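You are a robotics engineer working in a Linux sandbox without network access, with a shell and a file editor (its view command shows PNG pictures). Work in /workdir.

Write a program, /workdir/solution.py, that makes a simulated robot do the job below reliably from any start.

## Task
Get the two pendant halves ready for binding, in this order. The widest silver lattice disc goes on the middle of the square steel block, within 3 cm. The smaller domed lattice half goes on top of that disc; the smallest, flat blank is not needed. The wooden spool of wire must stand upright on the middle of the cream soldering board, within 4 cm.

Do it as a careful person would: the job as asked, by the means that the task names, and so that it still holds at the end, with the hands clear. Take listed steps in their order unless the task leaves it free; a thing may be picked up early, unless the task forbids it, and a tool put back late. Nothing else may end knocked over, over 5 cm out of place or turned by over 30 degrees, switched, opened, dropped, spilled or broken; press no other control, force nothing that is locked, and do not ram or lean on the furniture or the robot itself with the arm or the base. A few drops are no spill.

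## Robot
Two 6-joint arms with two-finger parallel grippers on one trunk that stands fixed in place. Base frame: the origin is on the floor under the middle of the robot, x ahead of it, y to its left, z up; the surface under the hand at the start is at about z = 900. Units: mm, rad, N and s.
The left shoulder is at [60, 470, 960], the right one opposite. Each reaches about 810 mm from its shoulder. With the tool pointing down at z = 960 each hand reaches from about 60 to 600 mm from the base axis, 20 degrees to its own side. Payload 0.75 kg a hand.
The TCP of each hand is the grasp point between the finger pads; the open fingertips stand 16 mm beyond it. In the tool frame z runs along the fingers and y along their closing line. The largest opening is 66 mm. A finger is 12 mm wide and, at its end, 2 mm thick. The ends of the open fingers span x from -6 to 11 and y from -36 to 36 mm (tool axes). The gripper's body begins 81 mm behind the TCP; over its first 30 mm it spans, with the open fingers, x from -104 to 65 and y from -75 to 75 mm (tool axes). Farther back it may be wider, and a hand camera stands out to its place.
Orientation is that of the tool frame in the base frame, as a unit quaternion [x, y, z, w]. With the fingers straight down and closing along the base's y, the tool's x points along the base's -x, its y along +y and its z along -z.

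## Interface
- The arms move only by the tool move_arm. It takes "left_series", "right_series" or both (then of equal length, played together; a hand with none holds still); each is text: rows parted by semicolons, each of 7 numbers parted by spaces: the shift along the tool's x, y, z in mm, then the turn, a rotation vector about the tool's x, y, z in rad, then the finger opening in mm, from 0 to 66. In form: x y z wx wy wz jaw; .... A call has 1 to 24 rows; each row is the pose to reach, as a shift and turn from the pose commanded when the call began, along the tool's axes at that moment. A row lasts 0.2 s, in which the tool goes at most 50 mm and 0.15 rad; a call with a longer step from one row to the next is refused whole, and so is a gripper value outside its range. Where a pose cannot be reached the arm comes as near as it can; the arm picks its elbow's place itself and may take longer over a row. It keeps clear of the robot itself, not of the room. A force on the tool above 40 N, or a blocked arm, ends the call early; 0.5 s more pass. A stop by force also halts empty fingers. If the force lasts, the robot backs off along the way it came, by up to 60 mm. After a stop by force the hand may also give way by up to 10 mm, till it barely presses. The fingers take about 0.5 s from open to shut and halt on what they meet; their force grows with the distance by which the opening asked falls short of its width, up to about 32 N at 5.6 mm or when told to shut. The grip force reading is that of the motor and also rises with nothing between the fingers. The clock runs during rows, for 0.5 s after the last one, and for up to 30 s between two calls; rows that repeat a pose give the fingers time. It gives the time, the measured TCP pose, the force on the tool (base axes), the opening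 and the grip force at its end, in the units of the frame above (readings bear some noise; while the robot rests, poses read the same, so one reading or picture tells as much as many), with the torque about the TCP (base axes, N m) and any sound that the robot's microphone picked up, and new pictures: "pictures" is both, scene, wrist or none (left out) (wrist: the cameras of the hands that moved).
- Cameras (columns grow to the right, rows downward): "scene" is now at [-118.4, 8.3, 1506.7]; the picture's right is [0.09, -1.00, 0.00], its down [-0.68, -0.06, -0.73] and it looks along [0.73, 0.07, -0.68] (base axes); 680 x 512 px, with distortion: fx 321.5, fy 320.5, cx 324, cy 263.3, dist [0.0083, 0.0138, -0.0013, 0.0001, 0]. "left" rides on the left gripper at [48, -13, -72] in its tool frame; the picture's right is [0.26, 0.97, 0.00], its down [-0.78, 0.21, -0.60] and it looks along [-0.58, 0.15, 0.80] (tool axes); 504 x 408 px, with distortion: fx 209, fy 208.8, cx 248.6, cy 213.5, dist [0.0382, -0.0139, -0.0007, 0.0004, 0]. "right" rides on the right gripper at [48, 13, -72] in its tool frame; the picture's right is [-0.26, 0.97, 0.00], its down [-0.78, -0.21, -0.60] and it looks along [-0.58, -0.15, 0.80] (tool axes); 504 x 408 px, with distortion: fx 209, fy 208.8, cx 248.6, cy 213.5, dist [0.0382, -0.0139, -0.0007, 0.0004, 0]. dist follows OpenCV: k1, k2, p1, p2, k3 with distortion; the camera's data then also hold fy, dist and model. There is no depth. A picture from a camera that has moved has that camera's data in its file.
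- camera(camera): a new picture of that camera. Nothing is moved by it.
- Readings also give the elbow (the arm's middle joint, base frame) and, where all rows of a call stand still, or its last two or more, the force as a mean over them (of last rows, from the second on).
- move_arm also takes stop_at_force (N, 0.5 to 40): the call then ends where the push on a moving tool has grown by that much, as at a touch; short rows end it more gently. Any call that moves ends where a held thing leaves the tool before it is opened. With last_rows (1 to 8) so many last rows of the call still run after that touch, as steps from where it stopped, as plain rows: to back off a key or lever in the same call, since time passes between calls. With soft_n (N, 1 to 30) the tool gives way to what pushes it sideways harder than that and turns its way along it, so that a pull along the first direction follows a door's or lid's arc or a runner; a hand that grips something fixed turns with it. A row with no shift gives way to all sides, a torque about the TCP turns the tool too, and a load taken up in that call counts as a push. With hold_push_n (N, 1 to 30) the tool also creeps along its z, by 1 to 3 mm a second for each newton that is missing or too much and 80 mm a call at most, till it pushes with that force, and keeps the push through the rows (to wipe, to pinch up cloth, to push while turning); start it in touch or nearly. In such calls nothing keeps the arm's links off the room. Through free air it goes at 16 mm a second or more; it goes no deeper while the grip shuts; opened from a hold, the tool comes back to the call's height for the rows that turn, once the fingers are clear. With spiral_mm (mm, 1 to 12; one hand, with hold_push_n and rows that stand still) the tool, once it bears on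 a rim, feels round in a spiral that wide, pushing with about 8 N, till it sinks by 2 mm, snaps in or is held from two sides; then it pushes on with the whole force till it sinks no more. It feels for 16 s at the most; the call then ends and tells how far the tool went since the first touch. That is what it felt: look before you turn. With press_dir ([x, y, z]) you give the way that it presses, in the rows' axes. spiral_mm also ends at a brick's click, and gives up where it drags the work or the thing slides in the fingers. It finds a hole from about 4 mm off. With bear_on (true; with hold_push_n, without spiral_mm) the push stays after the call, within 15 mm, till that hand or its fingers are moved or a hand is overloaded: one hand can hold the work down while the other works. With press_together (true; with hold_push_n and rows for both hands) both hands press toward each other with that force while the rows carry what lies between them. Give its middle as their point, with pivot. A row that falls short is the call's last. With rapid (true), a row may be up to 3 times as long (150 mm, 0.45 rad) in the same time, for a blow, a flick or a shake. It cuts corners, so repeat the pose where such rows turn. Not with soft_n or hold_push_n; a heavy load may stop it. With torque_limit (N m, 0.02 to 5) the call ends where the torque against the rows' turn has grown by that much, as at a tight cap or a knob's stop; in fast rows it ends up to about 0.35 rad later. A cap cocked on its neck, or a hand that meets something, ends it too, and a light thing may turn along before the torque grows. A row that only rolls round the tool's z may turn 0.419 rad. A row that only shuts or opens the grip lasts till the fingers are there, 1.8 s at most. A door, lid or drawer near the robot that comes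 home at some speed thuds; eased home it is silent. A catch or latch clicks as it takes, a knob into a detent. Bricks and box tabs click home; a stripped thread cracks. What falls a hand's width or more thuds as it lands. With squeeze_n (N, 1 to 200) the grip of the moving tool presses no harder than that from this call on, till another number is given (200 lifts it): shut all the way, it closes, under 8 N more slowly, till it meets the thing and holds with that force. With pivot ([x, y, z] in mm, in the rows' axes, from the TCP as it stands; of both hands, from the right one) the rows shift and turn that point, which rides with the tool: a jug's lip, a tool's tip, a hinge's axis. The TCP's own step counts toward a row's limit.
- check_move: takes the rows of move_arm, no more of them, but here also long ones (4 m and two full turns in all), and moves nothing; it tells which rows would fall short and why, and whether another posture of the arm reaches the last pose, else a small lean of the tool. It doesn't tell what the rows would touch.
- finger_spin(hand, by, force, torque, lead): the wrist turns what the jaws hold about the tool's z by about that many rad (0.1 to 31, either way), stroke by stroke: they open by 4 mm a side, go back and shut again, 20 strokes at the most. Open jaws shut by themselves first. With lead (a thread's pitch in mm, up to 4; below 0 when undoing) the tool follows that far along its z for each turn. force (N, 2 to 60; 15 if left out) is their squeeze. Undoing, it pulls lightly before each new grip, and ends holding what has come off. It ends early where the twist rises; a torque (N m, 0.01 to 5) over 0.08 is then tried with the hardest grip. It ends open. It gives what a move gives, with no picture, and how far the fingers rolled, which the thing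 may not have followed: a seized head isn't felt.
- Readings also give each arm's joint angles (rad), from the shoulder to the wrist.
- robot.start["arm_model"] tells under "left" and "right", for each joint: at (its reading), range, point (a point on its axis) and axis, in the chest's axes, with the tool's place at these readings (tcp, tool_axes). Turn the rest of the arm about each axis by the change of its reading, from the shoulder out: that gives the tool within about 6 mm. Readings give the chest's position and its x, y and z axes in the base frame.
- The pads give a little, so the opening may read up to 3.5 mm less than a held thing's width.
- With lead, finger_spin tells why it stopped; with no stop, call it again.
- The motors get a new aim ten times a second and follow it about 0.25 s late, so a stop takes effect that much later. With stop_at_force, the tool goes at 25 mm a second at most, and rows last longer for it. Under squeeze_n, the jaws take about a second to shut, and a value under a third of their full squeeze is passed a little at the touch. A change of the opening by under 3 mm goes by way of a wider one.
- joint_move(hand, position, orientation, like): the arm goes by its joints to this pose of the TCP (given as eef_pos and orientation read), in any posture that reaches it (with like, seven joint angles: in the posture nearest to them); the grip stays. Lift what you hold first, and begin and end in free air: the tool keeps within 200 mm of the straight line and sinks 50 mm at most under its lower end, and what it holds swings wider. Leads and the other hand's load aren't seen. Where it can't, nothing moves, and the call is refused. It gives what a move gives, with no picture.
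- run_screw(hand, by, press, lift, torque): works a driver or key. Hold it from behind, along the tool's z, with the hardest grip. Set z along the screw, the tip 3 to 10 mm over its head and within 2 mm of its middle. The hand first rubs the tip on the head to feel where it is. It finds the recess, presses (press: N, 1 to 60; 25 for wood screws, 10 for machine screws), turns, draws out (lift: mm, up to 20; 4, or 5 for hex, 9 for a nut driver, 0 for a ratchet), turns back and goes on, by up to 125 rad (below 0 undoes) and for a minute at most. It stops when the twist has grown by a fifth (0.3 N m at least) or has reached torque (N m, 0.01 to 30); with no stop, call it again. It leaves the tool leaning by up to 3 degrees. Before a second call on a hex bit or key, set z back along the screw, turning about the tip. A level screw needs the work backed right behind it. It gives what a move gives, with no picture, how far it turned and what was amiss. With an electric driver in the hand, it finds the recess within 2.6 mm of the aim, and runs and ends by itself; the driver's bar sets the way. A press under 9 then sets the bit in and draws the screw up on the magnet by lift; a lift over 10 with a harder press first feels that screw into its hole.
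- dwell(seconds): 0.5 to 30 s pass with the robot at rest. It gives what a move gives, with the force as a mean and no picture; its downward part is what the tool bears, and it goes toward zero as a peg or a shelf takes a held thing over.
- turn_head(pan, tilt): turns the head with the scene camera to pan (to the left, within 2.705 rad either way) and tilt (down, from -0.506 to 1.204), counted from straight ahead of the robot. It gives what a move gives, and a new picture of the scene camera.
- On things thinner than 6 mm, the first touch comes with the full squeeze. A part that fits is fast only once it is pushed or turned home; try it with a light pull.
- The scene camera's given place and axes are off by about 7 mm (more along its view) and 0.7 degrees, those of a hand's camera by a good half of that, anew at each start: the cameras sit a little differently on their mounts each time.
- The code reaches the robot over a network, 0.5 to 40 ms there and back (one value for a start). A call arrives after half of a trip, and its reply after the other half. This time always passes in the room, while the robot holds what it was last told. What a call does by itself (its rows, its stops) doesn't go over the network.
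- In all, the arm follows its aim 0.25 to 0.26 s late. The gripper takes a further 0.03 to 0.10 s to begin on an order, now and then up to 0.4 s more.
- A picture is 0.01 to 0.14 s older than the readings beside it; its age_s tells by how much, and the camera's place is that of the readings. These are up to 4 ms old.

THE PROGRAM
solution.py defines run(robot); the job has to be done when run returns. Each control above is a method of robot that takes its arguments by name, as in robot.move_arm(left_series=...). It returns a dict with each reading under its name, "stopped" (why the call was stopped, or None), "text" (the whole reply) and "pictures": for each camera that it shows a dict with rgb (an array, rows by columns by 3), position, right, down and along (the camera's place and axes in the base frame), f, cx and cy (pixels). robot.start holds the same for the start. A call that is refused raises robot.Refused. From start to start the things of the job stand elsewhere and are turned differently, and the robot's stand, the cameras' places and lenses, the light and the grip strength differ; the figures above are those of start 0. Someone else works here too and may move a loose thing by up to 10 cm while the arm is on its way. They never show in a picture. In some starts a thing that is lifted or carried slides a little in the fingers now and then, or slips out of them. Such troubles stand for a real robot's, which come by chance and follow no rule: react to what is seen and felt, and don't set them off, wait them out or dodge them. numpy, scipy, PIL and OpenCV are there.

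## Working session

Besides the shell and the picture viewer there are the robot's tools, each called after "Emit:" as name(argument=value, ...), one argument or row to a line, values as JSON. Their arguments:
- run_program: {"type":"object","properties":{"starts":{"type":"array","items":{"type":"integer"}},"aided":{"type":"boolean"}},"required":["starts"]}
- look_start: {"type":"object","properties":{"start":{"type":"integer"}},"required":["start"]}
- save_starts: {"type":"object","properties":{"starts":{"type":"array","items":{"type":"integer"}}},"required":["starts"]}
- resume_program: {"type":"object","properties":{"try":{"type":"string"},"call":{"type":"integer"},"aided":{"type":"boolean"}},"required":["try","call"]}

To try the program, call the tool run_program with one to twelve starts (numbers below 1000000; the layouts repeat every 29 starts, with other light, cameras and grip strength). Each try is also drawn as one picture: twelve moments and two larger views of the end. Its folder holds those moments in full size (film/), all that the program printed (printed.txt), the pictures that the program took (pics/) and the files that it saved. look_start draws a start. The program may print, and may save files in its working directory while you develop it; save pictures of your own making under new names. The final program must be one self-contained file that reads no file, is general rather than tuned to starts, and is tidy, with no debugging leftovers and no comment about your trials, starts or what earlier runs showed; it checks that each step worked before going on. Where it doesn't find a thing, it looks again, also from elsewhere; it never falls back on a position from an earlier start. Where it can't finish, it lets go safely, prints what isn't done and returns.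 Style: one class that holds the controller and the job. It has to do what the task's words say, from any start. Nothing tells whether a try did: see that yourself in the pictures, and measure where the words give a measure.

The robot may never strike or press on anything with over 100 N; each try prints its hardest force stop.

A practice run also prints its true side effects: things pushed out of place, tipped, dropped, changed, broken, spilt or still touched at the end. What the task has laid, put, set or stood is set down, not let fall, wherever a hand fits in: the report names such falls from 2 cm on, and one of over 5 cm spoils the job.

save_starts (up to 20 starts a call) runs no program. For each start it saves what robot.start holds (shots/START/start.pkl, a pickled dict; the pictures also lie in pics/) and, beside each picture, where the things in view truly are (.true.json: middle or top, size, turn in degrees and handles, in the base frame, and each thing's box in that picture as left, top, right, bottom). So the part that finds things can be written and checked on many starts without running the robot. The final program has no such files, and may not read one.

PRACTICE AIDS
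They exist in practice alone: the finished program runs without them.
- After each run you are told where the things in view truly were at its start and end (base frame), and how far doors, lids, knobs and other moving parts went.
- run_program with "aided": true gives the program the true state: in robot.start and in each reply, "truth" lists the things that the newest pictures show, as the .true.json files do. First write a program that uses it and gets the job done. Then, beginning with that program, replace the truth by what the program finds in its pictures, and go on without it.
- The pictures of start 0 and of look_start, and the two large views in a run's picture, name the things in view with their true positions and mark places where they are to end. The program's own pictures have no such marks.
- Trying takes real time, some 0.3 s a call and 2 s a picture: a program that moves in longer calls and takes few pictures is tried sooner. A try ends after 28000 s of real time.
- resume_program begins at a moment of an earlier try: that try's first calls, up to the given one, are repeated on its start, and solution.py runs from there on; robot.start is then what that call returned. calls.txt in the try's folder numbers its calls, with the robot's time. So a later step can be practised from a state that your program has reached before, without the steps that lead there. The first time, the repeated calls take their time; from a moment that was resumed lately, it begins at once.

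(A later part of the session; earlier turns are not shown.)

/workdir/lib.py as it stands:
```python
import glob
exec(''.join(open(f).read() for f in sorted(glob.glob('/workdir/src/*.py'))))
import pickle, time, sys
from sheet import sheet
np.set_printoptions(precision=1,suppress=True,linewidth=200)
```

```bash
cd /workdir && sed -n 1,420p src/50_control.py
```

```text
class PendantJob:
    """The controller and the job. A step that cannot go on raises RuntimeError, and the bench is surveyed anew."""

    def __init__(self, robot):
        self.robot = robot
        self.reply = robot.start
        self.arms = {hand: make_arm(robot.start, hand) for hand in HANDS}
        self.command = {hand: self.pose(hand) for hand in HANDS}
        self.jaw = dict.fromkeys(HANDS, OPEN)
        self.parked = dict.fromkeys(HANDS, False)
        self.mounts = {}
        self.gazes = cycle(GAZES)
        self.gaze = next(self.gazes)
        self.scene = None
        self.offset = np.zeros(3)       # where the working hand finds things, less where the head sees them
        self.footward = np.zeros(3)     # which way the foot of a lying spool points, where that is known
        self.held = None
        self.last_held = {}
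        self.sighted = []               # the spool as a hand's camera saw it, where the head's saw it wrongly
        self.examined = []
        self.done = []
        for hand in HANDS:
            if hand in robot.start.get("pictures", {}):
                self.hand_view(hand, robot.start)

    # ------------------------------------------------------------ readings

    def pose(self, hand):
        return (np.array(self.reply[hand + "_eef_pos"], float),
                Rotation.from_quat(self.reply[hand + "_orientation"]).as_matrix())

    def tip(self, hand):
        tcp, axes = self.pose(hand)
        return tcp + axes @ TIP

    def axes(self, hand):
        return self.pose(hand)[1]

    def gap(self, hand):
        return float(self.reply[hand + "_finger_gap"])

    def hand_view(self, hand, reply=None):
        """A new picture from a hand's camera, whose mount is calibrated on the open fingers."""
        view = make_view((reply or self.robot.camera(camera=hand))["pictures"][hand])
        tcp, axes = self.pose(hand)
        known = self.mounts.get(hand)
        if self.gap(hand) > OPEN - 2 and (known is None or known.contrast < 0.6):
            local = SimpleNamespace(**{**vars(view), "eye": axes.T @ (view.eye - tcp), "axes": axes.T @ view.axes})
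            mount = calibrate_mount(local, self.gap(hand))
            if mount and (known is None or mount.contrast > known.contrast):
                known = self.mounts[hand] = mount
        if known:
            view.eye, view.axes = tcp + axes @ known.eye, axes @ known.axes
        return view

    # -------------------------------------------------------------- motion

    def send(self, hand, poses, **options):
        """Play TCP poses as rows and keep track of the commanded pose.

        On a stretched arm the joints' friction alone can trip the force limit, so such a move is resumed once.
        """
        resume = True
        while poses:
            batch, poses = poses[:24], poses[24:]
            origin, frame = self.command[hand]
            rows = [(*(frame.T @ (tcp - origin)), *turn_vector(frame.T @ axes), self.jaw[hand]) for tcp, axes in batch]
            series = "; ".join(" ".join(f"{value:.5f}" for value in row) for row in rows)
            self.reply = self.robot.move_arm(**{hand + "_series": series}, **options)
            here, stop = self.pose(hand), self.reply["stopped"]
            self.command[hand] = here if stop else batch[-1]
            if self.held:
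                self.last_held[self.held.name] = self.tip(hand) - self.offset
            if stop:
                if not (resume and "force" in stop and stretch(self.arms[hand], self.tip(hand), here[1]) > 10):
                    raise RuntimeError(stop)
                resume, poses = False, steps([here] + batch[nearest(batch, here):] + poses, 10.0, 0.1)
            elif "out of reach" in self.reply["text"]:
                way = steps([(origin, frame)] + batch, 1.0, 0.005)
                self.command[hand] = way[nearest(way, here)]
                raise RuntimeError(f"a pose was out of the {hand} hand's reach")

    def follow(self, hand, waypoints, stride=32.0):
        """Take the tip through (place, axes) waypoints, leading each joint by what its friction will cost."""
        arm = self.arms[hand]
        angles = inverse(arm, *self.pose(hand), np.array(self.reply[hand + "_joint angles"], float)[arm.live])
        backward, onward = trail(arm, self.tip(hand))
        lead = np.clip(inverse(arm, *self.command[hand], angles) - angles, backward - 0.02, onward + 0.015)
        commands = [self.command[hand]]
        for tip, axes in steps([(self.tip(hand), self.axes(hand))] + waypoints, stride, 0.11):
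            wanted = inverse(arm, within_reach(arm, tip, axes) - axes @ TIP, axes, angles)
            run = wanted - angles
            backward, onward = trail(arm, tip)
            needed = np.where(run > 0, onward, backward)
            rate = np.where((needed - lead) * run > 0, 6.0, 0.15) * np.abs(run)
            lead = lead + np.clip(needed - lead, -rate, rate)
            angles = wanted
            commands.append(forward(arm, angles + lead)[:2])
        self.send(hand, steps(commands, 48.0, 0.145))

    def reach(self, hand, tip, axes, stride=12.0, within=4.0):
        """Go straight to a pose, and correct what the readings say is still missing."""
        tip = within_reach(self.arms[hand], tip, axes)
        for _ in range(3):
            if length(self.tip(hand) - tip) < within and length(self.axes(hand) - axes) < 0.03:
                break
            self.follow(hand, [(tip, axes)], stride)

    def nudge(self, hand, shift, roll=0.0):
        """Shift the command, and raise the closing line's left end by the roll."""
        tcp, axes = self.command[hand]
        self.send(hand, steps([(tcp, axes), (tcp + shift, turn(roll * np.cross(axes[:, 1], UP)) @ axes)], 4.0, 0.1))

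    def set_jaw(self, hand, opening, **options):
        self.jaw[hand] = opening
        self.send(hand, [self.command[hand]] * 3, **options)

    def sink(self, hand, goal, beyond=0.0, roll=None):
        """Lower the tip in small steps onto the goal, or this far beyond it. True if it came to bear on something.

        The tip bears when it stays behind the command; above the goal that may just be the joints' friction.
        """
        slack, sliding, roll = 0.0, False, self.axes(hand)[2, 1] if roll is None else roll
        for _ in range(60):
            before = self.tip(hand)
            error = goal - before
            if error[2] > beyond - 0.6:
                break
            drop = float(np.clip(abs(error[2]) - 3, 1.5, 4.0 if error[2] < 0 else 2.5))
            askew = np.clip(roll - self.axes(hand)[2, 1], -0.03, 0.03)
            self.nudge(hand, at_height(np.clip(0.6 * error, -4, 4) * (slack == 0), -drop),
                       0.7 * askew * (slack == 0 and abs(askew) > 0.01))
            followed = before[2] - self.tip(hand)[2] > 0.62 * drop
            slack, sliding = 0.0 if followed else slack + drop, sliding or followed
            if self.reply[hand + "_force"][2] > BEARING or slack > (5 if sliding and error[2] > -4 else 36):
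                self.nudge(hand, min(slack + 2, 7 if self.held else 3) * UP)
                return True
        return False

    def rest_pose(self, hand, outward):
        """A high pose near the shoulder, turned outward by this angle."""
        arm = self.arms[hand]
        heading = outward * np.sign(arm.shoulder[1])
        return at_height(arm.shoulder + 290 * ahead(heading), BENCH + 225), attitude(heading, 0)

    def look_down_on(self, hand, place, heading):
        """Bring an empty hand over a place, above everything on the bench, and take as steep a picture as it can."""
        for way, lean in product((heading, bearing(self.arms[hand], place)), np.arange(0.1, 1.2, 0.05)):
            axes = attitude(way, lean)
            tip = at_height(place - (TRAVEL_HEIGHT - place[2]) * np.tan(lean) * ahead(way), TRAVEL_HEIGHT)
            if comfortable(self.arms[hand], tip, axes, 32 - 20 * lean):
                break
        else:
            raise RuntimeError(f"the {hand} hand cannot look at {place[:2].round()}")
        here = self.tip(hand)
        if self.parked[hand]:
            via = [self.rest_pose(hand, 0.3), self.rest_pose(hand, -0.4)]
        else:
            via = [(at_height(here, max(here[2], TRAVEL_HEIGHT)), self.axes(hand))]
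        self.parked[hand], self.jaw[hand] = False, OPEN
        self.follow(hand, via + [(tip, axes)])
        return self.hand_view(hand)

    def park(self, hand):
        if not self.parked[hand]:
            here = self.tip(hand)
            if here[2] < TRAVEL_HEIGHT - 15:
                self.follow(hand, [(at_height(here, TRAVEL_HEIGHT), self.axes(hand))], 20.0)
            self.jaw[hand] = OPEN
            self.follow(hand, [self.rest_pose(hand, outward) for outward in (-0.4, 0.3, 1.0)])
            self.parked[hand] = True

    # ------------------------------------------------------------ surveying

    def survey(self):
        """Look at the bench with both hands out of the way, and take back steps that no longer hold."""
        for hand in HANDS:
            self.park(hand)
        self.reply = self.robot.turn_head(pan=self.gaze[0], tilt=self.gaze[1])
        self.scene = read_scene(make_view(self.reply["pictures"]["scene"]), self.last_held.get("spool"))
        self.scene.spools += self.sighted
        self.sighted = []
        for name, slab in self.scene.slabs.items():
            if slab.seen < 0.6:
                self.look_elsewhere(name)
        for name in self.done:
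            slab, tolerance = STEPS[name]
            middle = self.scene.slabs[slab].centre
            if all(thing.lying or length(thing.foot - middle) > tolerance + 10 for thing in self.candidates(name)):
                print(f"The {name} is no longer on the middle of the {slab}.")
                self.done = self.done[:self.done.index(name)]
                break

    def look_elsewhere(self, name):
        self.gaze = next(self.gazes)
        raise RuntimeError(f"the {name} is not in view")

    def candidates(self, name):
        return self.scene.spools if name == "spool" else self.scene.lattices

    def likeliest(self, name):
        """The candidate to examine next: one known to be the thing, else the one that disappointed least."""
        def order(thing):
            kinds = [seen.kind for seen in self.examined
                     if seen.lying == thing.lying and length(seen.foot - thing.foot) < 12]
            return -1 if kinds[-1:] == [name] else sum(4 if kind else 1 for kind in kinds), not thing.clear, thing.rank

        if not self.candidates(name):
            self.look_elsewhere(name)
        return min(self.candidates(name), key=order)

    def obstacles(self, thing, over=None):
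        """The posts of everything but the thing itself, and but what lies at or under the place `over`."""
        slabs = [slab for slab in self.scene.slabs.values() if over is None or inset(slab, over) < 0]
        loose = [other for other in self.scene.spools + self.scene.lattices
                 if other.clear and length(other.foot - thing.foot) > 30
                 and (over is None or length(other.foot - over) > 25)]
        return np.vstack([thing.others] + [other.posts for other in slabs + loose])

    def plan(self, name, thing, arms):
        """A grip that takes the thing to its slab or, where no hand can, to a free place where another hand can."""
        def grip_for(source, target):
            return plan_grip(arms, name, source, target, self.obstacles(thing, source), self.obstacles(thing, target))

        if thing.lying:
            return plan_lying_grip(arms, thing, self.footward, self.obstacles(thing, thing.foot))
        middle = self.scene.slabs[STEPS[name][0]].centre
        places = sorted(free_places(self.obstacles(thing)), key=lambda place: length(place - middle))
        relays = (grip_for(thing.foot, place) for place in places[:40] if grip_for(place, middle))
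        return grip_for(thing.foot, middle) or next(filter(None, relays), None)

    def arm_in_scene(self, hand):
        """The arm, for planning, in the frame in which the head sees things."""
        return SimpleNamespace(shoulder=self.arms[hand].shoulder - self.offset)

    def note_offset(self, thing, found):
        """Once a step has shown the head's error, a thing that is found farther off than that has been moved."""
        change = at_height(found - self.offset - thing.foot, 0)
        if self.done and length(change) > DRIFT:
            thing.foot = thing.foot + change
        self.offset = np.clip(found - thing.foot, -HEAD_ERROR, HEAD_ERROR)

    def replan(self, grip, found):
        """Suit the grip to where the hand's camera has found the thing."""
        self.note_offset(grip.thing, found)
        vars(grip).update(vars(self.plan(grip.name, grip.thing, {grip.hand: self.arm_in_scene(grip.hand)}) or grip))

    def plan_righting(self, grip, toward_foot):
        if not plan_raising(self.arm_in_scene(grip.hand), grip, toward_foot, self.obstacles(grip.thing)):
            raise RuntimeError(f"there is no room to turn the {grip.name} the right way up")

    # ------------------------------------------------------------- handling

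    def level(self, grip, tilt):
        """Axes of the grip, trimmed by the tilt that level things appear to have: the hand's own error."""
        grip.roll, pitch = np.clip((turn(-UP * grip.heading) @ [*tilt, 0])[:2], -0.12, 0.12)
        if self.held is None:
            grip.lean = min(grip.lean, (1.18 if grip.name == "spool" else 0.95) - pitch)
        return attitude(grip.heading, grip.lean, grip.roll)

    def look_aslant(self, grip, rim):
        axes = attitude(grip.heading, grip.lean)
        self.follow(grip.hand, [(rim.centre + rise * UP, axes) for rise in (70, 38)], 20.0)
        return self.hand_view(grip.hand)

    def examine_half(self, grip):
        """What kind of lattice piece a candidate is, by two near looks, and its rim.

        Pieces may lie close together, so a rim that the last look there did not take for this one is passed over.
        """
        thing = grip.thing
        last = [seen for seen in self.examined[:-1] if length(seen.foot - thing.foot) < 70][-1:]
        passed = [seen.rim for seen in last if seen.kind != grip.name and hasattr(seen, "rim")]
        view = self.look_down_on(grip.hand, thing.foot, grip.heading)
        steep = find_rim(view, thing.foot + 5 * UP, 56, RIM_TILTS, but=passed)
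        if steep.seen < 0.45:
            return None, steep
        thing.rim = steep.centre
        self.replan(grip, steep.centre)
        slant = find_rim(self.look_aslant(grip, steep), steep.centre, 18, steep.tilt + 0.3 * RIM_TILTS)
        depth, agreement = bowl_depth(steep, slant)
        if slant.seen < 0.4 or agreement < 0.3:
            return None, slant
        thing.upturned = depth < -2     # only the piece that fell from the hand lies so
        return grip.name if thing.upturned else min(DEPTHS, key=lambda name: abs(DEPTHS[name] - depth)), slant

    def sight_spool(self, grip):
        """The spool at a candidate, from above. If it lies otherwise than the head saw it, the work starts anew."""
        thing = grip.thing
        view = self.look_down_on(grip.hand, thing.foot + 25 * UP, grip.heading)
        spool = find_spool(view, thing.foot, 80, thing.lying)
        if not spool.real or spool.seen < 0.6:
            spool = max(spool, find_spool(view, thing.foot, 80, not thing.lying), key=credit)
        seen = spool_candidate(spool.centre - self.offset, spool.lying, spool.axis, -np.inf)
        astray = thing.lying and length(seen.foot - thing.foot) > DRIFT
        if spool.real and (astray or abs(spool.axis @ thing.axis) < 0.94):
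            seen.kind, self.sighted = "spool", [seen]
            self.examined.append(seen)
            raise RuntimeError(f"the spool {'lies' if spool.lying else 'stands'} otherwise than it seemed from afar")
        thing.axis = spool.axis
        return spool

    def examine_spool(self, grip):
        """Whether a candidate is the spool, and its outline once two near looks in a row agree on its place."""
        hand, spool = grip.hand, self.sight_spool(grip)
        for _ in range(3):
            if not spool.real:
                break
            self.replan(grip, spool.centre)
            axes = attitude(grip.heading, grip.lean)
            eye = axes @ (EYE - TIP)
            if spool.lying:
                tip = at_height(spool.centre - 85 * ahead(grip.heading) - eye, spool.centre[2] + 55)
            else:
                tip = at_height(spool.centre - 45 * axes[:, 2], spool.centre[2] + 105 - eye[2])
            if axes[:, 1] @ self.axes(hand)[:, 1] < 0:
                self.look_down_on(hand, spool.centre, bearing(self.arms[hand], spool.centre))
            self.follow(hand, [(tip, axes)], 20.0)
            before, spool = spool, find_spool(self.hand_view(hand), spool.centre, 20, spool.lying)
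            if spool.real and length(spool.centre - before.centre) < 14:
                return "spool", spool
        return None, spool

    def prepare_turning(self, grip, rim):
        """An upturned piece is stood on its edge, a little past upright, from where it sinks onto its bowl."""
        foot = grip.thing.foot
        cost, heading = best_stance(self.arm_in_scene(grip.hand), foot, TIP, RAISING_LEAN, grip.opening,
                                    self.obstacles(grip.thing, foot), np.linspace(-1.8, 1.8, 19))
        if cost < 1.5:
            self.follow(grip.hand, [(at_height(rim.centre, TRAVEL_HEIGHT), attitude(way, 0.3))
                                    for way in (grip.heading, heading)])
            grip.heading, grip.lean = heading, RAISING_LEAN
        self.plan_righting(grip, True)
        return find_rim(self.look_aslant(grip, rim), grip.thing.rim, 18, 0.15 * RIM_TILTS, 0.04, upturned=True)

    def surround_half(self, grip, rim):
        """Bring the fingertips down on both sides of a rim; gives the foot of the piece."""
        upturned = grip.thing.upturned
        if upturned:
            rim = self.prepare_turning(grip, rim)
        hand, axes = grip.hand, self.level(grip, rim.tilt)
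        height = 0.7 if upturned else HEIGHTS[grip.name] - 0.7
        self.jaw[hand] = grip.opening
        self.reach(hand, rim.centre + 12 * UP, axes, 8.0)
        rim = find_rim(self.hand_view(hand), rim.centre, 10, [rim.tilt], 0.01, 6.0, upturned=upturned)
        if rim.seen < 0.4:
            raise RuntimeError(f"the {grip.name} is no longer under the hand")
        foot = rim.centre - height * UP
        self.sink(hand, foot + max(height - 5.0, 0.4) * UP, 7.0 * upturned, grip.roll)
        if length(self.tip(hand) - foot) > 7:
            raise RuntimeError(f"the fingers did not get down around the {grip.name}")
        return foot

    def surround_spool(self, grip, spool):
        """Slide the fingers along both sides of the spool; gives its foot."""
        hand, axes = grip.hand, self.level(grip, spool.tilt)
        tip = spool.centre + turn([*spool.tilt, 0]) @ UP * SPOOL_GRIP + axes @ (TIP - PAD)
        self.reach(hand, tip - 38 * axes[:, 2], axes)
        self.reach(hand, tip, axes, 8.0, 3.0)
        return spool.centre

    def surround_lying_spool(self, grip, spool):
        """Settle where a lying spool goes and bring the fingers down beside it; gives the point under its middle."""
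        hand, axes = grip.hand, attitude(grip.heading, grip.lean)
        self.plan_righting(grip, spool.hole)
        self.footward = ahead(grip.last_heading) * (0 if grip.tumble else 1 if spool.hole else -1)
        tip = spool.centre + axes @ (TIP - PAD) + (SPOOL_RADIUS + 2) * UP
        self.follow(hand, [(tip + 45 * UP, axes)], 16.0)
        self.reach(hand, tip + 25 * UP, axes, 8.0)
        self.sink(hand, tip)
        if length(self.tip(hand) - tip) > 7:
            raise RuntimeError("the fingers did not get down around the spool")
        return spool.centre

    def check_hold(self):
        grip = self.held
        width = 2 * SPOOL_RADIUS - 2 if grip.name == "spool" else 2 * RIM_RADIUS
        if abs(self.gap(grip.hand) - width) > 5:
            raise RuntimeError(f"the fingers, {self.gap(grip.hand):.0f} mm apart, do not hold the {grip.name}")

    def grasp(self, grip, foot):
        """Shut the fingers, and note the point of the thing that it will be set down on."""
        if grip.tumble:
            far, high = (SPOOL_HEIGHT / 2, SPOOL_RADIUS) if grip.name == "spool" else (RIM_RADIUS, 0.0)
            foot = foot + far * ahead(grip.heading) + high * UP
        self.held = grip
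        grip.origin, grip.origin_axes = self.tip(grip.hand), self.axes(grip.hand)
        grip.foot = grip.origin_axes.T @ (foot - grip.origin) * [1, 0, 1]
        try:
            self.set_jaw(grip.hand, 0.0, squeeze_n=SQUEEZE)
            self.check_hold()
        except RuntimeError:
            self.release()
            raise

    def tip_over(self, place, axes):
        """Where the tip is when the held thing hangs clear above a place."""
        return place + (MARGIN + SLIDES[self.held.name]) * UP - axes @ self.held.foot

    def carry(self, place, axes):
        """Take the held thing, low over the bench and around what stands there, till it hangs over a place."""
        grip = self.held
        hand = grip.hand
        body = np.vstack([grip.foot + ring(RIM_RADIUS, 0, 12)[0] @ axes, hand_points(self.gap(hand))])
        doubt = 0.0 if self.done else max(length(self.offset) - DRIFT, 0.0)
        posts = self.obstacles(grip.thing) + np.insert(self.offset + SLIDES[grip.name] * UP, 2, doubt)
        way = plan_carry(self.arms[hand], (self.tip(hand), self.axes(hand)), (self.tip_over(place, axes), axes),
                         body, BENCH + self.offset[2] + MARGIN, posts)
        self.reach(hand, *way[0], 10.0, 5.0)
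        self.check_hold()
        self.follow(hand, way[1:], 16.0)
        self.reach(hand, *way[-1], 10.0, 6.0)
        self.check_hold()

    def hover(self, place, axes):
        self.reach(self.held.hand, self.tip_over(place, axes), axes)
        self.check_hold()
```

```bash
cd /workdir && sed -n 420,570p src/50_control.py; cat src/30_scene.py src/24_spool.py
```

```text
    def sight_goal(self):
        """Carry the held thing to its slab and find there, with the hand's camera, where its foot is to go."""
        grip = self.held
        name = STEPS[grip.name][0]
        back = (80 if name == "board" else 32) * ahead(grip.heading)
        middle = grip.target + self.offset
        self.carry(middle - back, attitude(grip.heading, grip.lean, grip.roll))
        for _ in range(3):
            slab = find_slab(self.hand_view(grip.hand), name, middle, 120, True)
            moved = length(slab.centre - middle)
            if slab.seen > 0.45 and moved < 45:
                break
            if slab.seen > 0.35:
                middle = at_height(slab.centre, middle[2])
            else:
                back = back + 25 * ahead(grip.heading)
            self.carry(middle - back, attitude(grip.heading, grip.lean, grip.roll))
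        else:
            raise RuntimeError(f"the {name} is not where it was seen")
        axes = self.level(grip, slab.tilt)
        if grip.name != "dome":
            return slab.centre, axes
        self.hover(slab.centre + 16 * UP, axes)
        disc = find_rim(self.hand_view(grip.hand), slab.centre + 4 * UP, 20, [slab.tilt], 0.01, 4.0)
        if disc.seen < 0.3:
            if length(grip.thing.foot - grip.target) < STEPS["disc"][1]:
                grip.thing.kind = "disc"
            raise RuntimeError("the disc does not show on the block")
        return at_height(disc.centre, slab.centre[2] + 1.3), axes

    def set_down(self, foot, axes):
        """Lower the held thing till it bears, let go and lift the fingers off it."""
        grip = self.held
        self.hover(foot, axes)
        if not self.sink(grip.hand, foot - axes @ grip.foot, 30.0):
            raise RuntimeError(f"nothing bears the {grip.name} where it is to go")
        self.check_hold()
        self.release()

    def release(self):
        grip, self.held = self.held, None
        hand, axes = grip.hand, self.axes(grip.hand)
        self.set_jaw(hand, grip.opening)
        away = 15 * UP - 45 * axes[:, 2] if grip.name == "spool" else 40 * UP
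        self.reach(hand, self.tip(hand) + away, axes, 10.0, 8.0)

    def put_back(self):
        grip = self.held
        self.check_hold()
        if length((self.tip(grip.hand) - grip.origin)[:2]) > 10:
            self.carry(grip.origin + grip.origin_axes @ grip.foot, grip.origin_axes)
        self.sink(grip.hand, grip.origin, 25.0)
        self.release()

    def let_down(self):
        self.sink(self.held.hand, at_height(self.tip(self.held.hand), BENCH + self.offset[2]))
        self.release()

    def recover(self):
        """After a trouble, put back what is still held; failing that, let it down where it is and let go."""
        for action in (self.put_back, self.let_down, self.release):
            if self.held:
                self.attempt(lambda: self.set_jaw(self.held.hand, 0.0))
                if self.gap(self.held.hand) > 2:
                    self.attempt(action)
                else:
                    self.held = None

    # -------------------------------------------------------------- the job

    def confirm(self, grip, goal):
        """Look at what was set down: it has to be where it was put, and that near the middle of its slab."""
        slab_name, tolerance = STEPS[grip.name]
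        view = self.look_down_on(grip.hand, goal, grip.heading)
        slab = find_slab(view, slab_name, goal, 40, True)
        if grip.name == "spool":
            found = find_spool(view, goal, 30)
            there = found.real
        else:
            found = find_rim(view, at_height(goal, slab.centre[2] + 6), 16, [slab.tilt], 0.01, 4.0)
            there = found.seen > 0.3
        off = length((found.centre - slab.centre)[:2])
        if not there or slab.seen < 0.4 or off > tolerance:
            raise RuntimeError(f"the {grip.name} does not show on the middle of the {slab_name}")
        print(f"The {grip.name} is {off:.0f} mm from the middle of the {slab_name}.")
        self.done.append(grip.name)
        self.offset = np.clip(slab.centre - grip.target, -HEAD_ERROR, HEAD_ERROR)
        if grip.name == "disc":
            self.examined.append(SimpleNamespace(kind="disc", foot=grip.target, lying=False, rim=found.centre))

    def pick_up(self, name):
        thing = self.likeliest(name)
        thing.others = other_things(self.scene, thing)
        self.examined.append(thing)
        grip = self.plan(name, thing, self.arms)
        if not grip:
            raise RuntimeError(f"no hand can take the {name} from {thing.foot[:2].round()} to its place")
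        grip.thing = thing
        thing.kind, outline = (self.examine_spool if name == "spool" else self.examine_half)(grip)
        if thing.kind != name:
            self.gaze = next(self.gazes)
            raise RuntimeError(f"looking for the {name} at {thing.foot[:2].round()} showed {thing.kind or 'nothing'}")
        if name == "spool":
            foot = (self.surround_lying_spool if thing.lying else self.surround_spool)(grip, outline)
        else:
            foot = self.surround_half(grip, outline)
        self.note_offset(thing, foot)
        self.grasp(grip, foot)

    def put_down(self):
        grip = self.held
        grip.heading, grip.lean = grip.last_heading, grip.lean - grip.tumble
        if grip.target[2] == BENCH:
            goal, axes = grip.target + self.offset, attitude(grip.heading, grip.lean, grip.roll)
            self.carry(goal, axes)
            self.set_down(goal, axes)
        else:
            goal, axes = self.sight_goal()
            self.set_down(goal, axes)
            self.confirm(grip, goal)

    def attempt(self, action):
        try:
            return action()
        except (RuntimeError, self.robot.Refused) as trouble:
            print(f"Trouble: {trouble}.")

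    def advance(self):
        """One round of work; True once the survey shows the whole job done."""
        self.survey()
        if len(self.done) == len(STEPS):
            return True
        self.pick_up(list(STEPS)[len(self.done)])
        self.put_down()
        return False

    def run(self):
        for _ in range(ROUNDS):
            if self.attempt(self.advance):
                print("The job is done.")
                return
            self.recover()
        self.attempt(self.survey)
        print("Not done: " + (", ".join(f"placing the {name}" for name in STEPS if name not in self.done) or "nothing"))


# --------------------------------------------------------------- the scene

def covered(view, things):
    """The pixels in which these things show."""
    mask = np.zeros(view.rgb.shape[:2], np.uint8)
    for x, y, radius, top in (post for thing in things for post in thing.posts):
        corners = np.vstack([ring(radius + 4, z, 12)[0] for z in (BENCH, top)]) + [x, y, 0]
        cv2.fillConvexPoly(mask, cv2.convexHull(project(view, corners).round().astype(np.int32)), 1)
    return mask > 0


def sectors(probe, image, radius):
    return np.sort([probe(image, part) for part in np.split(radius * circle(24), 8)], 0)


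def lattices_on_bench(view, known):
    """The (score, foot) of small grey rounds that lie free on the bench; clear ones score over 1."""
    grey = grey_image(view)
    grey[known] = np.median(sample(view, grey, level_grid(MIDDLE, EXTENT, 10.0, BENCH)))
    places, probe = make_search(view, MIDDLE + 3 * UP, EXTENT, 2.0, 40)
    around = sectors(probe, grey, 27)[4:].mean(0) / 2 + sectors(probe, grey, 39)[4:].mean(0) / 2
    return peaks((sectors(probe, grey, 13)[:4].mean(0) - around) / 0.3, places - 3 * UP, 6)


def lattices_on_slab(view, slab, known):
    """The (score, foot) of small patterned rounds on a slab's plain top; clear ones score over 1."""
    places = level_grid(slab.centre, 0.75 * slab.side, 2.0, slab.centre[2])
    top = ((inset(slab, places) > 9) & (sample(view, np.float32(known), places) == 0)).astype(np.float32)
    brightness = sample(view, log_colours(view)[2], places)
    pattern = np.abs(brightness - blur(brightness * top, 2.5) / (blur(top, 2.5) + 1e-6))
    round_patch = np.float32(np.linalg.norm(level_grid([0, 0], 20, 2.0, 0), axis=-1) <= 20)
    score = cv2.filter2D(np.minimum(pattern, 0.12) * top, -1, round_patch / round_patch.sum()) / 0.035
    return peaks(score, places, 2, 36.0)


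def other_things(scene, wanted):
    """Posts as tall as the picture allows, wherever it shows something that is not bench, known or wanted.

    Only slender shapes can be tall, and those get a wide berth.
    """
    view, known = scene.view, scene.known | covered(scene.view, [wanted])
    redness = blur(log_colours(view)[0], 0.8)
    thing = ((ndimage.grey_closing(blur(redness, 2), 51) - redness > 0.22) & ~known).astype(np.uint8)
    thing = ndimage.grey_opening(thing, 3)
    slender = thing & ~ndimage.maximum_filter(ndimage.minimum_filter(thing, 25), 55)
    feet = level_grid(MIDDLE, np.add(EXTENT, (0, 200)), 10.0, BENCH)
    layers = [sample(view, thing if z < LOW else slender, feet + z * UP) for z in range(5, 180, 10)]
    heights = 10.0 * np.cumprod(layers, 0).sum(0)
    return np.dstack([feet[..., :2], np.where(heights > 2 * LOW, BERTH, 5.0), BENCH + heights])[heights > 0]


def shine(view, foot):
    """How brightly a lattice piece mirrors the lamp: the shallow disc does so least and the flat blank most."""
    patch = sample(view, view.rgb, level_grid(foot, 11, 2.0, foot[2] + 3))
    return float(np.log(patch.mean() + 1) + 4 * np.log(greyness(patch)).mean())


def spool_candidate(foot, lying, axis, rank):
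    """Hand tools look much like a lying spool, so that is never clear from afar."""
    height = 2 * SPOOL_RADIUS if lying else SPOOL_HEIGHT
    posts = np.vstack([round_post(foot + end * lying * axis, SPOOL_RADIUS, height) for end in (-12, 12)])
    return SimpleNamespace(kind=None, foot=foot, lying=lying, axis=axis, posts=posts, rank=rank,
                           clear=rank < -1.5 and not lying)


def spools_in_scene(view, slabs, last_held):
    """What may be the spool. Near where it was last held, faint matches count too."""
    searches = [(False, MIDDLE, EXTENT, 0.0), (True, MIDDLE, EXTENT, 0.0)]
    if last_held is not None:
        searches.append((True, at_height(last_held, BENCH), 130, 1.0))
    spools = []
    for lying, middle, half, bonus in searches:
        for score, foot, marks in search_spool(view, middle, half, lying, count=3):
            for slab in slabs:
                raised = along_sight(view, foot + 2 * marks.middle, slab.centre[2] + 2 * marks.middle[2])
                if inset(slab, raised) > 0:
                    foot = raised - 2 * marks.middle
            if score + bonus > 1.0:
                spools.append(spool_candidate(foot, lying, marks.axis, -score - bonus))
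    return spools


def read_scene(view, last_held):
    """What the head's camera shows: the slabs, and what may be the spool or a lattice piece."""
    slabs = {name: find_slab(view, name, MIDDLE + height * UP, EXTENT, False) for name, (_, height) in SLABS.items()}
    for slab in slabs.values():
        slab.posts = slab_posts(slab)
    spools = spools_in_scene(view, slabs.values(), last_held)
    behind_spool = covered(view, [spool for spool in spools if spool.clear])
    known = behind_spool | covered(view, slabs.values())
    found = lattices_on_bench(view, known)
    for slab in slabs.values():
        found += lattices_on_slab(view, slab, behind_spool)
    lattices = [SimpleNamespace(kind=None, foot=foot, lying=False, clear=score > 1,
                                rank=shine(view, foot) + max(length(foot[:2]) - 650, 0) / 150,
                                posts=round_post(foot, RIM_RADIUS + 1, HEIGHTS["dome"]))
                for score, foot in found if score > 0.6]
    known |= covered(view, [lattice for lattice in lattices if lattice.clear])
    return SimpleNamespace(view=view, slabs=slabs, spools=spools, lattices=lattices, known=known)


# ------------------------------------------------------------------- spool

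def log_colours(view):
    """Redness, yellowness and brightness, as logarithms so that a colour cast only offsets them."""
    red, green, blue = np.moveaxis(np.log(blur(view.rgb, 0.6) + 12), -1, 0)
    return red - green, green - blue, (red + green) / 2


def spool_colours(view):
    """The log colours, in which overexposed pixels, whose hue is lost, pass for wood."""
    redness, yellowness, brightness = log_colours(view)
    lost = np.clip((blur(view.rgb[..., :2].min(-1), 0.6) - 205) / 30, 0, 1)
    return redness + lost * (WOOD_HUE.real - redness), yellowness + lost * (WOOD_HUE.imag - yellowness), brightness


def standing_marks(toward):
    """Points, from the foot, at which a standing spool shows a wooden round with a hole, over grey wire."""
    top, across = SPOOL_HEIGHT * UP, np.cross(UP, toward)
    wire = np.array([12 * toward + side * across + z * UP for side in (-8, 0, 8) for z in (14, 24, 34)])
    return SimpleNamespace(wood=top + 10 * circle(12), around=top + 26 * circle(24), dark=top[None], wire=wire,
                           across=across, axis=UP, middle=top / 2)


def lying_marks(axis):
    """Points, from the ground under its middle, at which a lying spool shows two lit rims with wire between."""
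    middle, across, rim = SPOOL_RADIUS * UP, np.cross(UP, axis), (SPOOL_HEIGHT - FLANGE) / 2
    arc = np.array([np.sin(angle) * across + np.cos(angle) * UP for angle in np.linspace(-0.55, 0.55, 6)])
    wood = middle + np.vstack([shift * axis + SPOOL_RADIUS * arc for shift in (-rim, rim)])
    wire = middle + np.vstack([shift * axis + (SPOOL_RADIUS - 3) * arc for shift in (-10, 0, 10)])
    around = middle + np.vstack([np.linspace(-rim * axis, rim * axis, 12) + side * across for side in (-27, 27)])
    return SimpleNamespace(wood=wood, around=around, dark=wire, wire=wire, across=across, axis=axis, middle=middle)


def search_spool(view, guess, half, lying, count=1):
    """The best (score, foot, marks) for the spool; clear ones score over 1.5."""
    redness, yellowness, brightness = spool_colours(view)
    glint = blur(np.abs(brightness - blur(brightness, 5 * view.lens[0, 0] / length(view.eye - guess))), 1.0)
    places, probe = make_search(view, guess, half, 2.0, 50)
    toward = at_height(view.eye - guess, 0) / length((view.eye - guess)[:2])
    shapes = [lying_marks(axis) for axis in circle(36)[:18]] if lying else [standing_marks(toward)]

    def hue(points):
        return probe(redness, points) + 1j * probe(yellowness, points)

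    found = []
    for marks in shapes:
        wood, around, dark, wire = marks.wood, marks.around, marks.dark, marks.wire
        quarters = np.array([hue(part) for part in np.split(wood, 4)])
        face, body = quarters.mean(0), hue(wire)
        unlike = np.sort([np.abs(hue(part) - face) for part in np.split(around, 8)], 0)
        beside = np.minimum(*(probe(glint, wire + side * 34 * marks.across) for side in (-1, 1)))
        signs = [2.2 - np.abs(quarters - WOOD_HUE).max(0) / 0.13,
                 unlike[1:4].mean(0) / 0.1,
                 (face - body).imag / 0.07,
                 2.5 - np.abs(body) / 0.2,
                 (probe(glint, wire) - beside) / 0.09,
                 (probe(brightness, wood) - probe(brightness, dark)) / 0.15]
        score = np.min(signs, 0) + 0.25 * np.minimum(signs, 2.0).mean(0)
        found += [(*peak, marks) for peak in peaks(score, places, count)]
    best = []
    for option in sorted(found, key=lambda option: -option[0]):
        if all(length(option[1] - other[1]) > 30 for other in best):
            best.append(option)
    return best[:count]


def fit_spool(view, score, foot, marks, lying):
    """The spool's foot, from its flanges' outlines in a near view, and the axis to the end that faces the eye."""
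    redness, yellowness, brightness = spool_colours(view)
    face = [sample(view, image, (foot + marks.wood)[None]).mean() for image in (redness, yellowness)]
    wood = -np.minimum(np.hypot(redness - face[0], 2 * np.minimum(yellowness - face[1], 0)), 0.4)
    sight = view.eye - foot - marks.middle
    axis = marks.axis * np.sign(marks.axis @ sight)
    frame = np.array([marks.across, np.cross(axis, marks.across), axis])
    rim, tangents = (part @ frame for part in ring(SPOOL_RADIUS, 0, 64))
    near, end = rim @ sight > 0, axis * SPOOL_HEIGHT / 2
    shape = (marks.middle + np.vstack([rim + end - np.outer(near, FLANGE * axis), rim[near] - end]),
             np.vstack([tangents, tangents[near]]))
    spool = fit_outline(view, wood, shape, [*foot, 0, 0, 0], [20, 20, 20, 0.02, 0.02, 0.2 if lying else 1e-3],
                        (8, 6, 4, 3), 1, 0.02)
    frame = frame @ turn(UP * spool.yaw).T
    end = sample(view, brightness, spool.centre + marks.middle + level_grid([0, 0], 9, 1.0, SPOOL_HEIGHT / 2) @ frame)
    spool.score, spool.axis, spool.lying = score, frame[2], lying
    spool.hole = np.median(end) - blur(end, 1.2)[5:-5, 5:-5].min() > 0.6
    return spool


def find_spool(view, guess, half, lying=False):
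    """The best of the spools fitted at several heights, and whether it shows well enough to be real."""
    fits = [fit_spool(view, *search_spool(view, guess + rise * UP, half, lying)[0], lying)
            for rise in (-16, -8, 0, 8, 16)]
    for spool in fits:
        spool.real = spool.score > 1.1 and spool.seen > 0.45 and abs(spool.centre[2] - guess[2]) < 22
    return max(fits, key=credit)


def credit(spool):
    return spool.real, spool.seen
```

```bash
cd /workdir && cat dev2.py hook_tip2.py brief.sh show.py; cat runs/021_start138/printed.txt | head -40; grep -n "reach" runs/021_start138/debug.txt | head -10
```

```text
import pickle, traceback, inspect, builtins
np.set_printoptions(precision=1,suppress=True,linewidth=200)
DBG=[]
def dbg(*a): DBG.append(' '.join(str(x) for x in a))
def print(*a): dbg('PRINT',*a); builtins.print(*a)
NAMES={'disc':'part-formed pendant half','dome':'finished pendant half','spool':'binding wire spool','block':'steel bench block','board':'soldering board'}
class Rec:
    def __init__(s,robot):
        s.r=robot; s.start=robot.start; s.Refused=robot.Refused; s.log=[('start',{},robot.start)]; s.T={}; s.job=None; s.upd(robot.start)
    def upd(s,r):
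        for th in r.get('truth') or []:
            if 'centre' in th and 'size' in th:
                old=s.T.get(th['name']); s.T[th['name']]=th
                if old and 'ring' not in th['name'].split() and (length(np.array(old['centre'])-th['centre'])>2.5 or abs(old.get('tilt',0)-th.get('tilt',0))>2): dbg('      T',th['name'][:9],th['centre'],th.get('tilt'))
    def __getattr__(s,n):
        def f(**kw):
            st=[fr.function for fr in inspect.stack(0)[1:8] if fr.function not in('send','attempt','run','advance','hand_view','pick_up','put_down','<lambda>','w')]
            tag='/'.join(st[:3][::-1]); r=getattr(s.r,n)(**kw)
            if n=='move_arm':
                h='left' if 'left_series' in kw else 'right'; R=Rotation.from_quat(r[h+'_orientation']).as_matrix()
                dbg(' ',len(s.log),tag,h[0],np.array(r[h+'_eef_pos'])+R@TIP,'F',r[h+'_force'],r[h+'_finger_gap'])
            s.upd(r)
            s.log.append((n+':'+tag,dict(kw=kw,reply=s.job.reply if n=='camera' else None,cmd=dict(s.job.command),T=dict(s.T)),r)); return r
        return f
def spy(name,show):
    g=globals()[name]
    def w(*a,**k):
        r=g(*a,**k); dbg('   *',name,show(r)); return r
    globals()[name]=w
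def run(robot):
    DBG.clear(); R=Rec(robot); j=R.job=PendantJob(R)
    fit=lambda r:f'{r.centre} tilt {np.degrees(r.tilt)} seen {r.seen:.2f} score {getattr(r,"score",0):.2f}'+(f' dip {r.dip:.2f} {r.axis}' if hasattr(r,'dip') else '')
    for n in('find_rim','find_slab','find_spool'): spy(n,fit)
    spy('bowl_depth',lambda r:f'{r[0]} {r[1]:.2f}'); spy('calibrate_mount',lambda r:r and f'{r.eye} {r.contrast:.2f}')
    spy('plan_grip',lambda g:g and f'{g.name} {g.hand} cost - lean {g.lean:.2f} head {g.heading:.2f} {g.last_heading:.2f}')
    spy('plan_lying_grip',lambda g:g and f'{g.hand} lean {g.lean:.2f} head {g.heading:.2f}')
    spy('plan_carry',lambda w:f'top {max(p[2] for p,_ in w):.0f} first {w[0][0]} mid {w[len(w)//2][0]} end {w[-1][0]}')
    spy('read_scene',lambda S:' '.join(f'{"Y" if t.lying else k}{t.foot.astype(int)}{"+" if t.clear else "-"}{t.rank:.1f}' for k,T in(('S',S.spools),('L',S.lattices)) for t in T))
    hv=j.hand_view
    def hand_view(h,reply=None):
        v=hv(h,reply); R.log[-1][1]['cam']=(v.eye,v.axes); dbg(' ',len(R.log)-1,'picture'); return v
    j.hand_view=hand_view
    try:
        globals().get('hook',lambda *a:None)(j,R); j.run()
    except Exception: dbg(traceback.format_exc()); builtins.print(traceback.format_exc()[-300:])
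    finally: pickle.dump(R.log,open('log.pkl','wb')); open('debug.txt','w').write('\n'.join(DBG)+'\n')
def hook(j,R):
    STEPS.pop('disc',None); STEPS.pop('dome',None)
    rng=np.random.default_rng(int(abs(R.start['left_eef_pos'][0]*7+R.start['right_eef_pos'][2])*10))
    put=j.put_down
    def tipped():
        j.put_down=put; g=j.held; h=g.hand
        a=j.tip(h)+j.axes(h)@g.foot; b=g.target+j.offset; u=rng.uniform(0.15,1.0); p=a+u*(b-a)
        p[2]=b[2] if inset(j.scene.slabs['board'],p-j.offset)>-15 else a[2]
        hd=bearing(j.arms[h],p); j.carry(p,attitude(hd,g.lean))
        for k in range(50):
            d=rng.uniform(0,6.28); axes=turn(0.62*ahead(d))@attitude(hd,g.lean); tip=p+24*UP-axes@g.foot
            if comfortable(j.arms[h],tip,axes,10) and (tip+hand_points(66)@axes.T)[:,2].min()>p[2]+18: break
        j.reach(h,tip,axes); j.set_jaw(h,66.); j.held=None; print('dropped at',p.round())
    j.put_down=tipped
#!/bin/bash
# brief.sh run start from to
awk -v a=$3 -v b=$4 '{ if ($1 ~ /^[0-9]+$/) n=$1; if (n>=a && n<=b) print }' runs/$(printf %03d $1)_start$2/debug.txt | grep -v -e "park/" -e "picture" -e "tilt \[-\?0\. *-\?0\.\]" -e "tilt \[ 0\. -0\.\]" -e calibrate -e plan_carry | sed 's/  */ /g; s/\/follow//; s/\/nudge//; s/\.[0-9]\([], ]\)/\1/g; s/surround_//; s/\[ /[/g' | cut -c1-${5:-130}
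from lib import *
import functools
def rundir(run):
    run=str(run)
    if ':' in run:
        a,b=run.split(':'); return f'/workdir/runs/{int(a):03d}_start{b}'
    return sorted(glob.glob(f'/workdir/runs/{int(run):03d}_*'))[0]
def runs(n): return [f'{n}:{s}' for s in sorted(int(d.split('start')[-1]) for d in glob.glob(f'/workdir/runs/{int(n):03d}_*'))]
@functools.lru_cache(None)
def loadlog(run): return pickle.load(open(rundir(run)+'/log.pkl','rb'))
def pics(L,pat):
    for i,(tag,x,r) in enumerate(L):
        if any(tag.endswith(p) or p==str(i) for p in pat.split(',')):
            for c,p in (r.get('pictures') or {}).items():
                v=make_view(p)
                if 'cam' in x: v.eye,v.axes=x['cam']
                v.tag=tag; v.i=i; v.cam=c; v.T=x.get('T'); v.reply=x.get('reply'); v.truth=r.get('truth'); v.x=x
                yield v
def bgr(v): return np.ascontiguousarray(v.rgb[...,::-1].astype(np.uint8))
def expand(a): return [q for r in a.split(',') for q in ([r] if ':' in r else runs(r))]
if __name__=='__main__':
    V=[(r,v) for r in expand(sys.argv[1]) for v in pics(loadlog(r),sys.argv[2])]
    sheet([bgr(v) if v.cam=='scene' else bgr(v)[:300] for r,v in V],int(sys.argv[3]),'v/a.png',float(sys.argv[4]),labels=[f'{r} {v.i} {v.tag.split(":")[-1]}' for r,v in V])
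NAMES={'disc':'part-formed pendant half','dome':'finished pendant half','spool':'binding wire spool','die':'medium doming die','blank':'pendant blank','block':'steel bench block','board':'soldering board'}
def tpos(things,k):
    for t in things:
        if t['name']==NAMES[k] and 'centre' in t: return np.array(t['centre'])
    for t in things:
        if t['name']==NAMES[k] and 'top' in t: return np.array(t['top'])
def surveys(rs=None):
    for r in rs or runs(5)+runs(6):
        v=next(pics(loadlog(r),'survey')); v.name=r; yield v
def starts(n=40):
    import json
    for s in range(n):
        v=make_view(pickle.load(open(f'shots/{s}/start.pkl','rb'))['pictures']['scene']); v.truth=json.load(open(f'shots/{s}/pics/000_scene.true.json'))['things']; v.name=f's{s}'; yield v
def dots(im,px,col=(0,255,0),k=1):
    for p in px: cv2.circle(im,(int(round(p[0]*k+(k-1)/2)),int(round(p[1]*k+(k-1)/2))),1,col,-1)
    return im
def allsurveys(rs=None):
    for r in rs or runs(5)+runs(6):
        V=list(pics(loadlog(r),'survey'))
        for v in ([V[0],V[-1]] if len(V)>2 else V[:1]): v.name=f'{r}.{v.i}'; yield v
def crop(v,p,r=16,k=4):
    u,w=project(v,p).round().astype(int); im=cv2.copyMakeBorder(bgr(v),r,r,r,r,0)[w:w+2*r,u:u+2*r]; return cv2.resize(im,None,fx=k,fy=k,interpolation=cv2.INTER_CUBIC)
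dropped at [ 390. -241.  911.]
Trouble: a pose was out of the left hand's reach.
Trouble: a pose was out of the left hand's reach.
Trouble: a pose was out of the left hand's reach.
Trouble: a pose was out of the left hand's reach.
Trouble: a pose was out of the left hand's reach.
Trouble: a pose was out of the left hand's reach.
Trouble: a pose was out of the left hand's reach.
Trouble: a pose was out of the left hand's reach.
Trouble: a pose was out of the left hand's reach.
Trouble: a pose was out of the left hand's reach.
Trouble: a pose was out of the left hand's reach.
Trouble: a pose was out of the left hand's reach.
Trouble: a pose was out of the left hand's reach.
Trouble: a pose was out of the left hand's reach.
Trouble: a pose was out of the left hand's reach.
The spool is 13 mm from the middle of the board.
The job is done.
17:  9 surround_spool/reach/follow r [581.1 -21.  946.1] F [-18.7, -15.1, -0.9] 65.9
18:  10 surround_spool/reach/follow r [601.3  -0.7 921.9] F [-23.2, -19.7, -1.9] 65.9
22:  12 carry/reach/follow r [601.4   0.3 943.6] F [-0.9, -1.1, -9.5] 31.0
28:  15 tipped/reach/follow r [ 396.6 -224.1  951.8] F [-8.1, -11.7, -4.3] 31.0
50:  26 surround_lying_spool/reach/follow r [ 440.9 -198.8  949.9] F [3.7, -0.5, 6.4] 65.9
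61:  36 carry/reach/follow r [ 439.8 -199.5  955.1] F [-2.2, -1.7, -10.6] 31.0
93:  59 release/reach/follow r [440.5 -90.9 950.1] F [-31.0, -14.3, -3.3] 65.9
110:  70 surround_lying_spool/reach/follow l [418.3 -79.2 929.4] F [1.9, -2.9, 5.8] 65.9
122:  80 carry/reach/follow l [420.1 -76.5 927.8] F [0.5, 0.7, -9.2] 31.4
128:  83 carry/reach/follow l [340.6 212.  946.8] F [-1.9, 2.1, -9.3] 31.4
```

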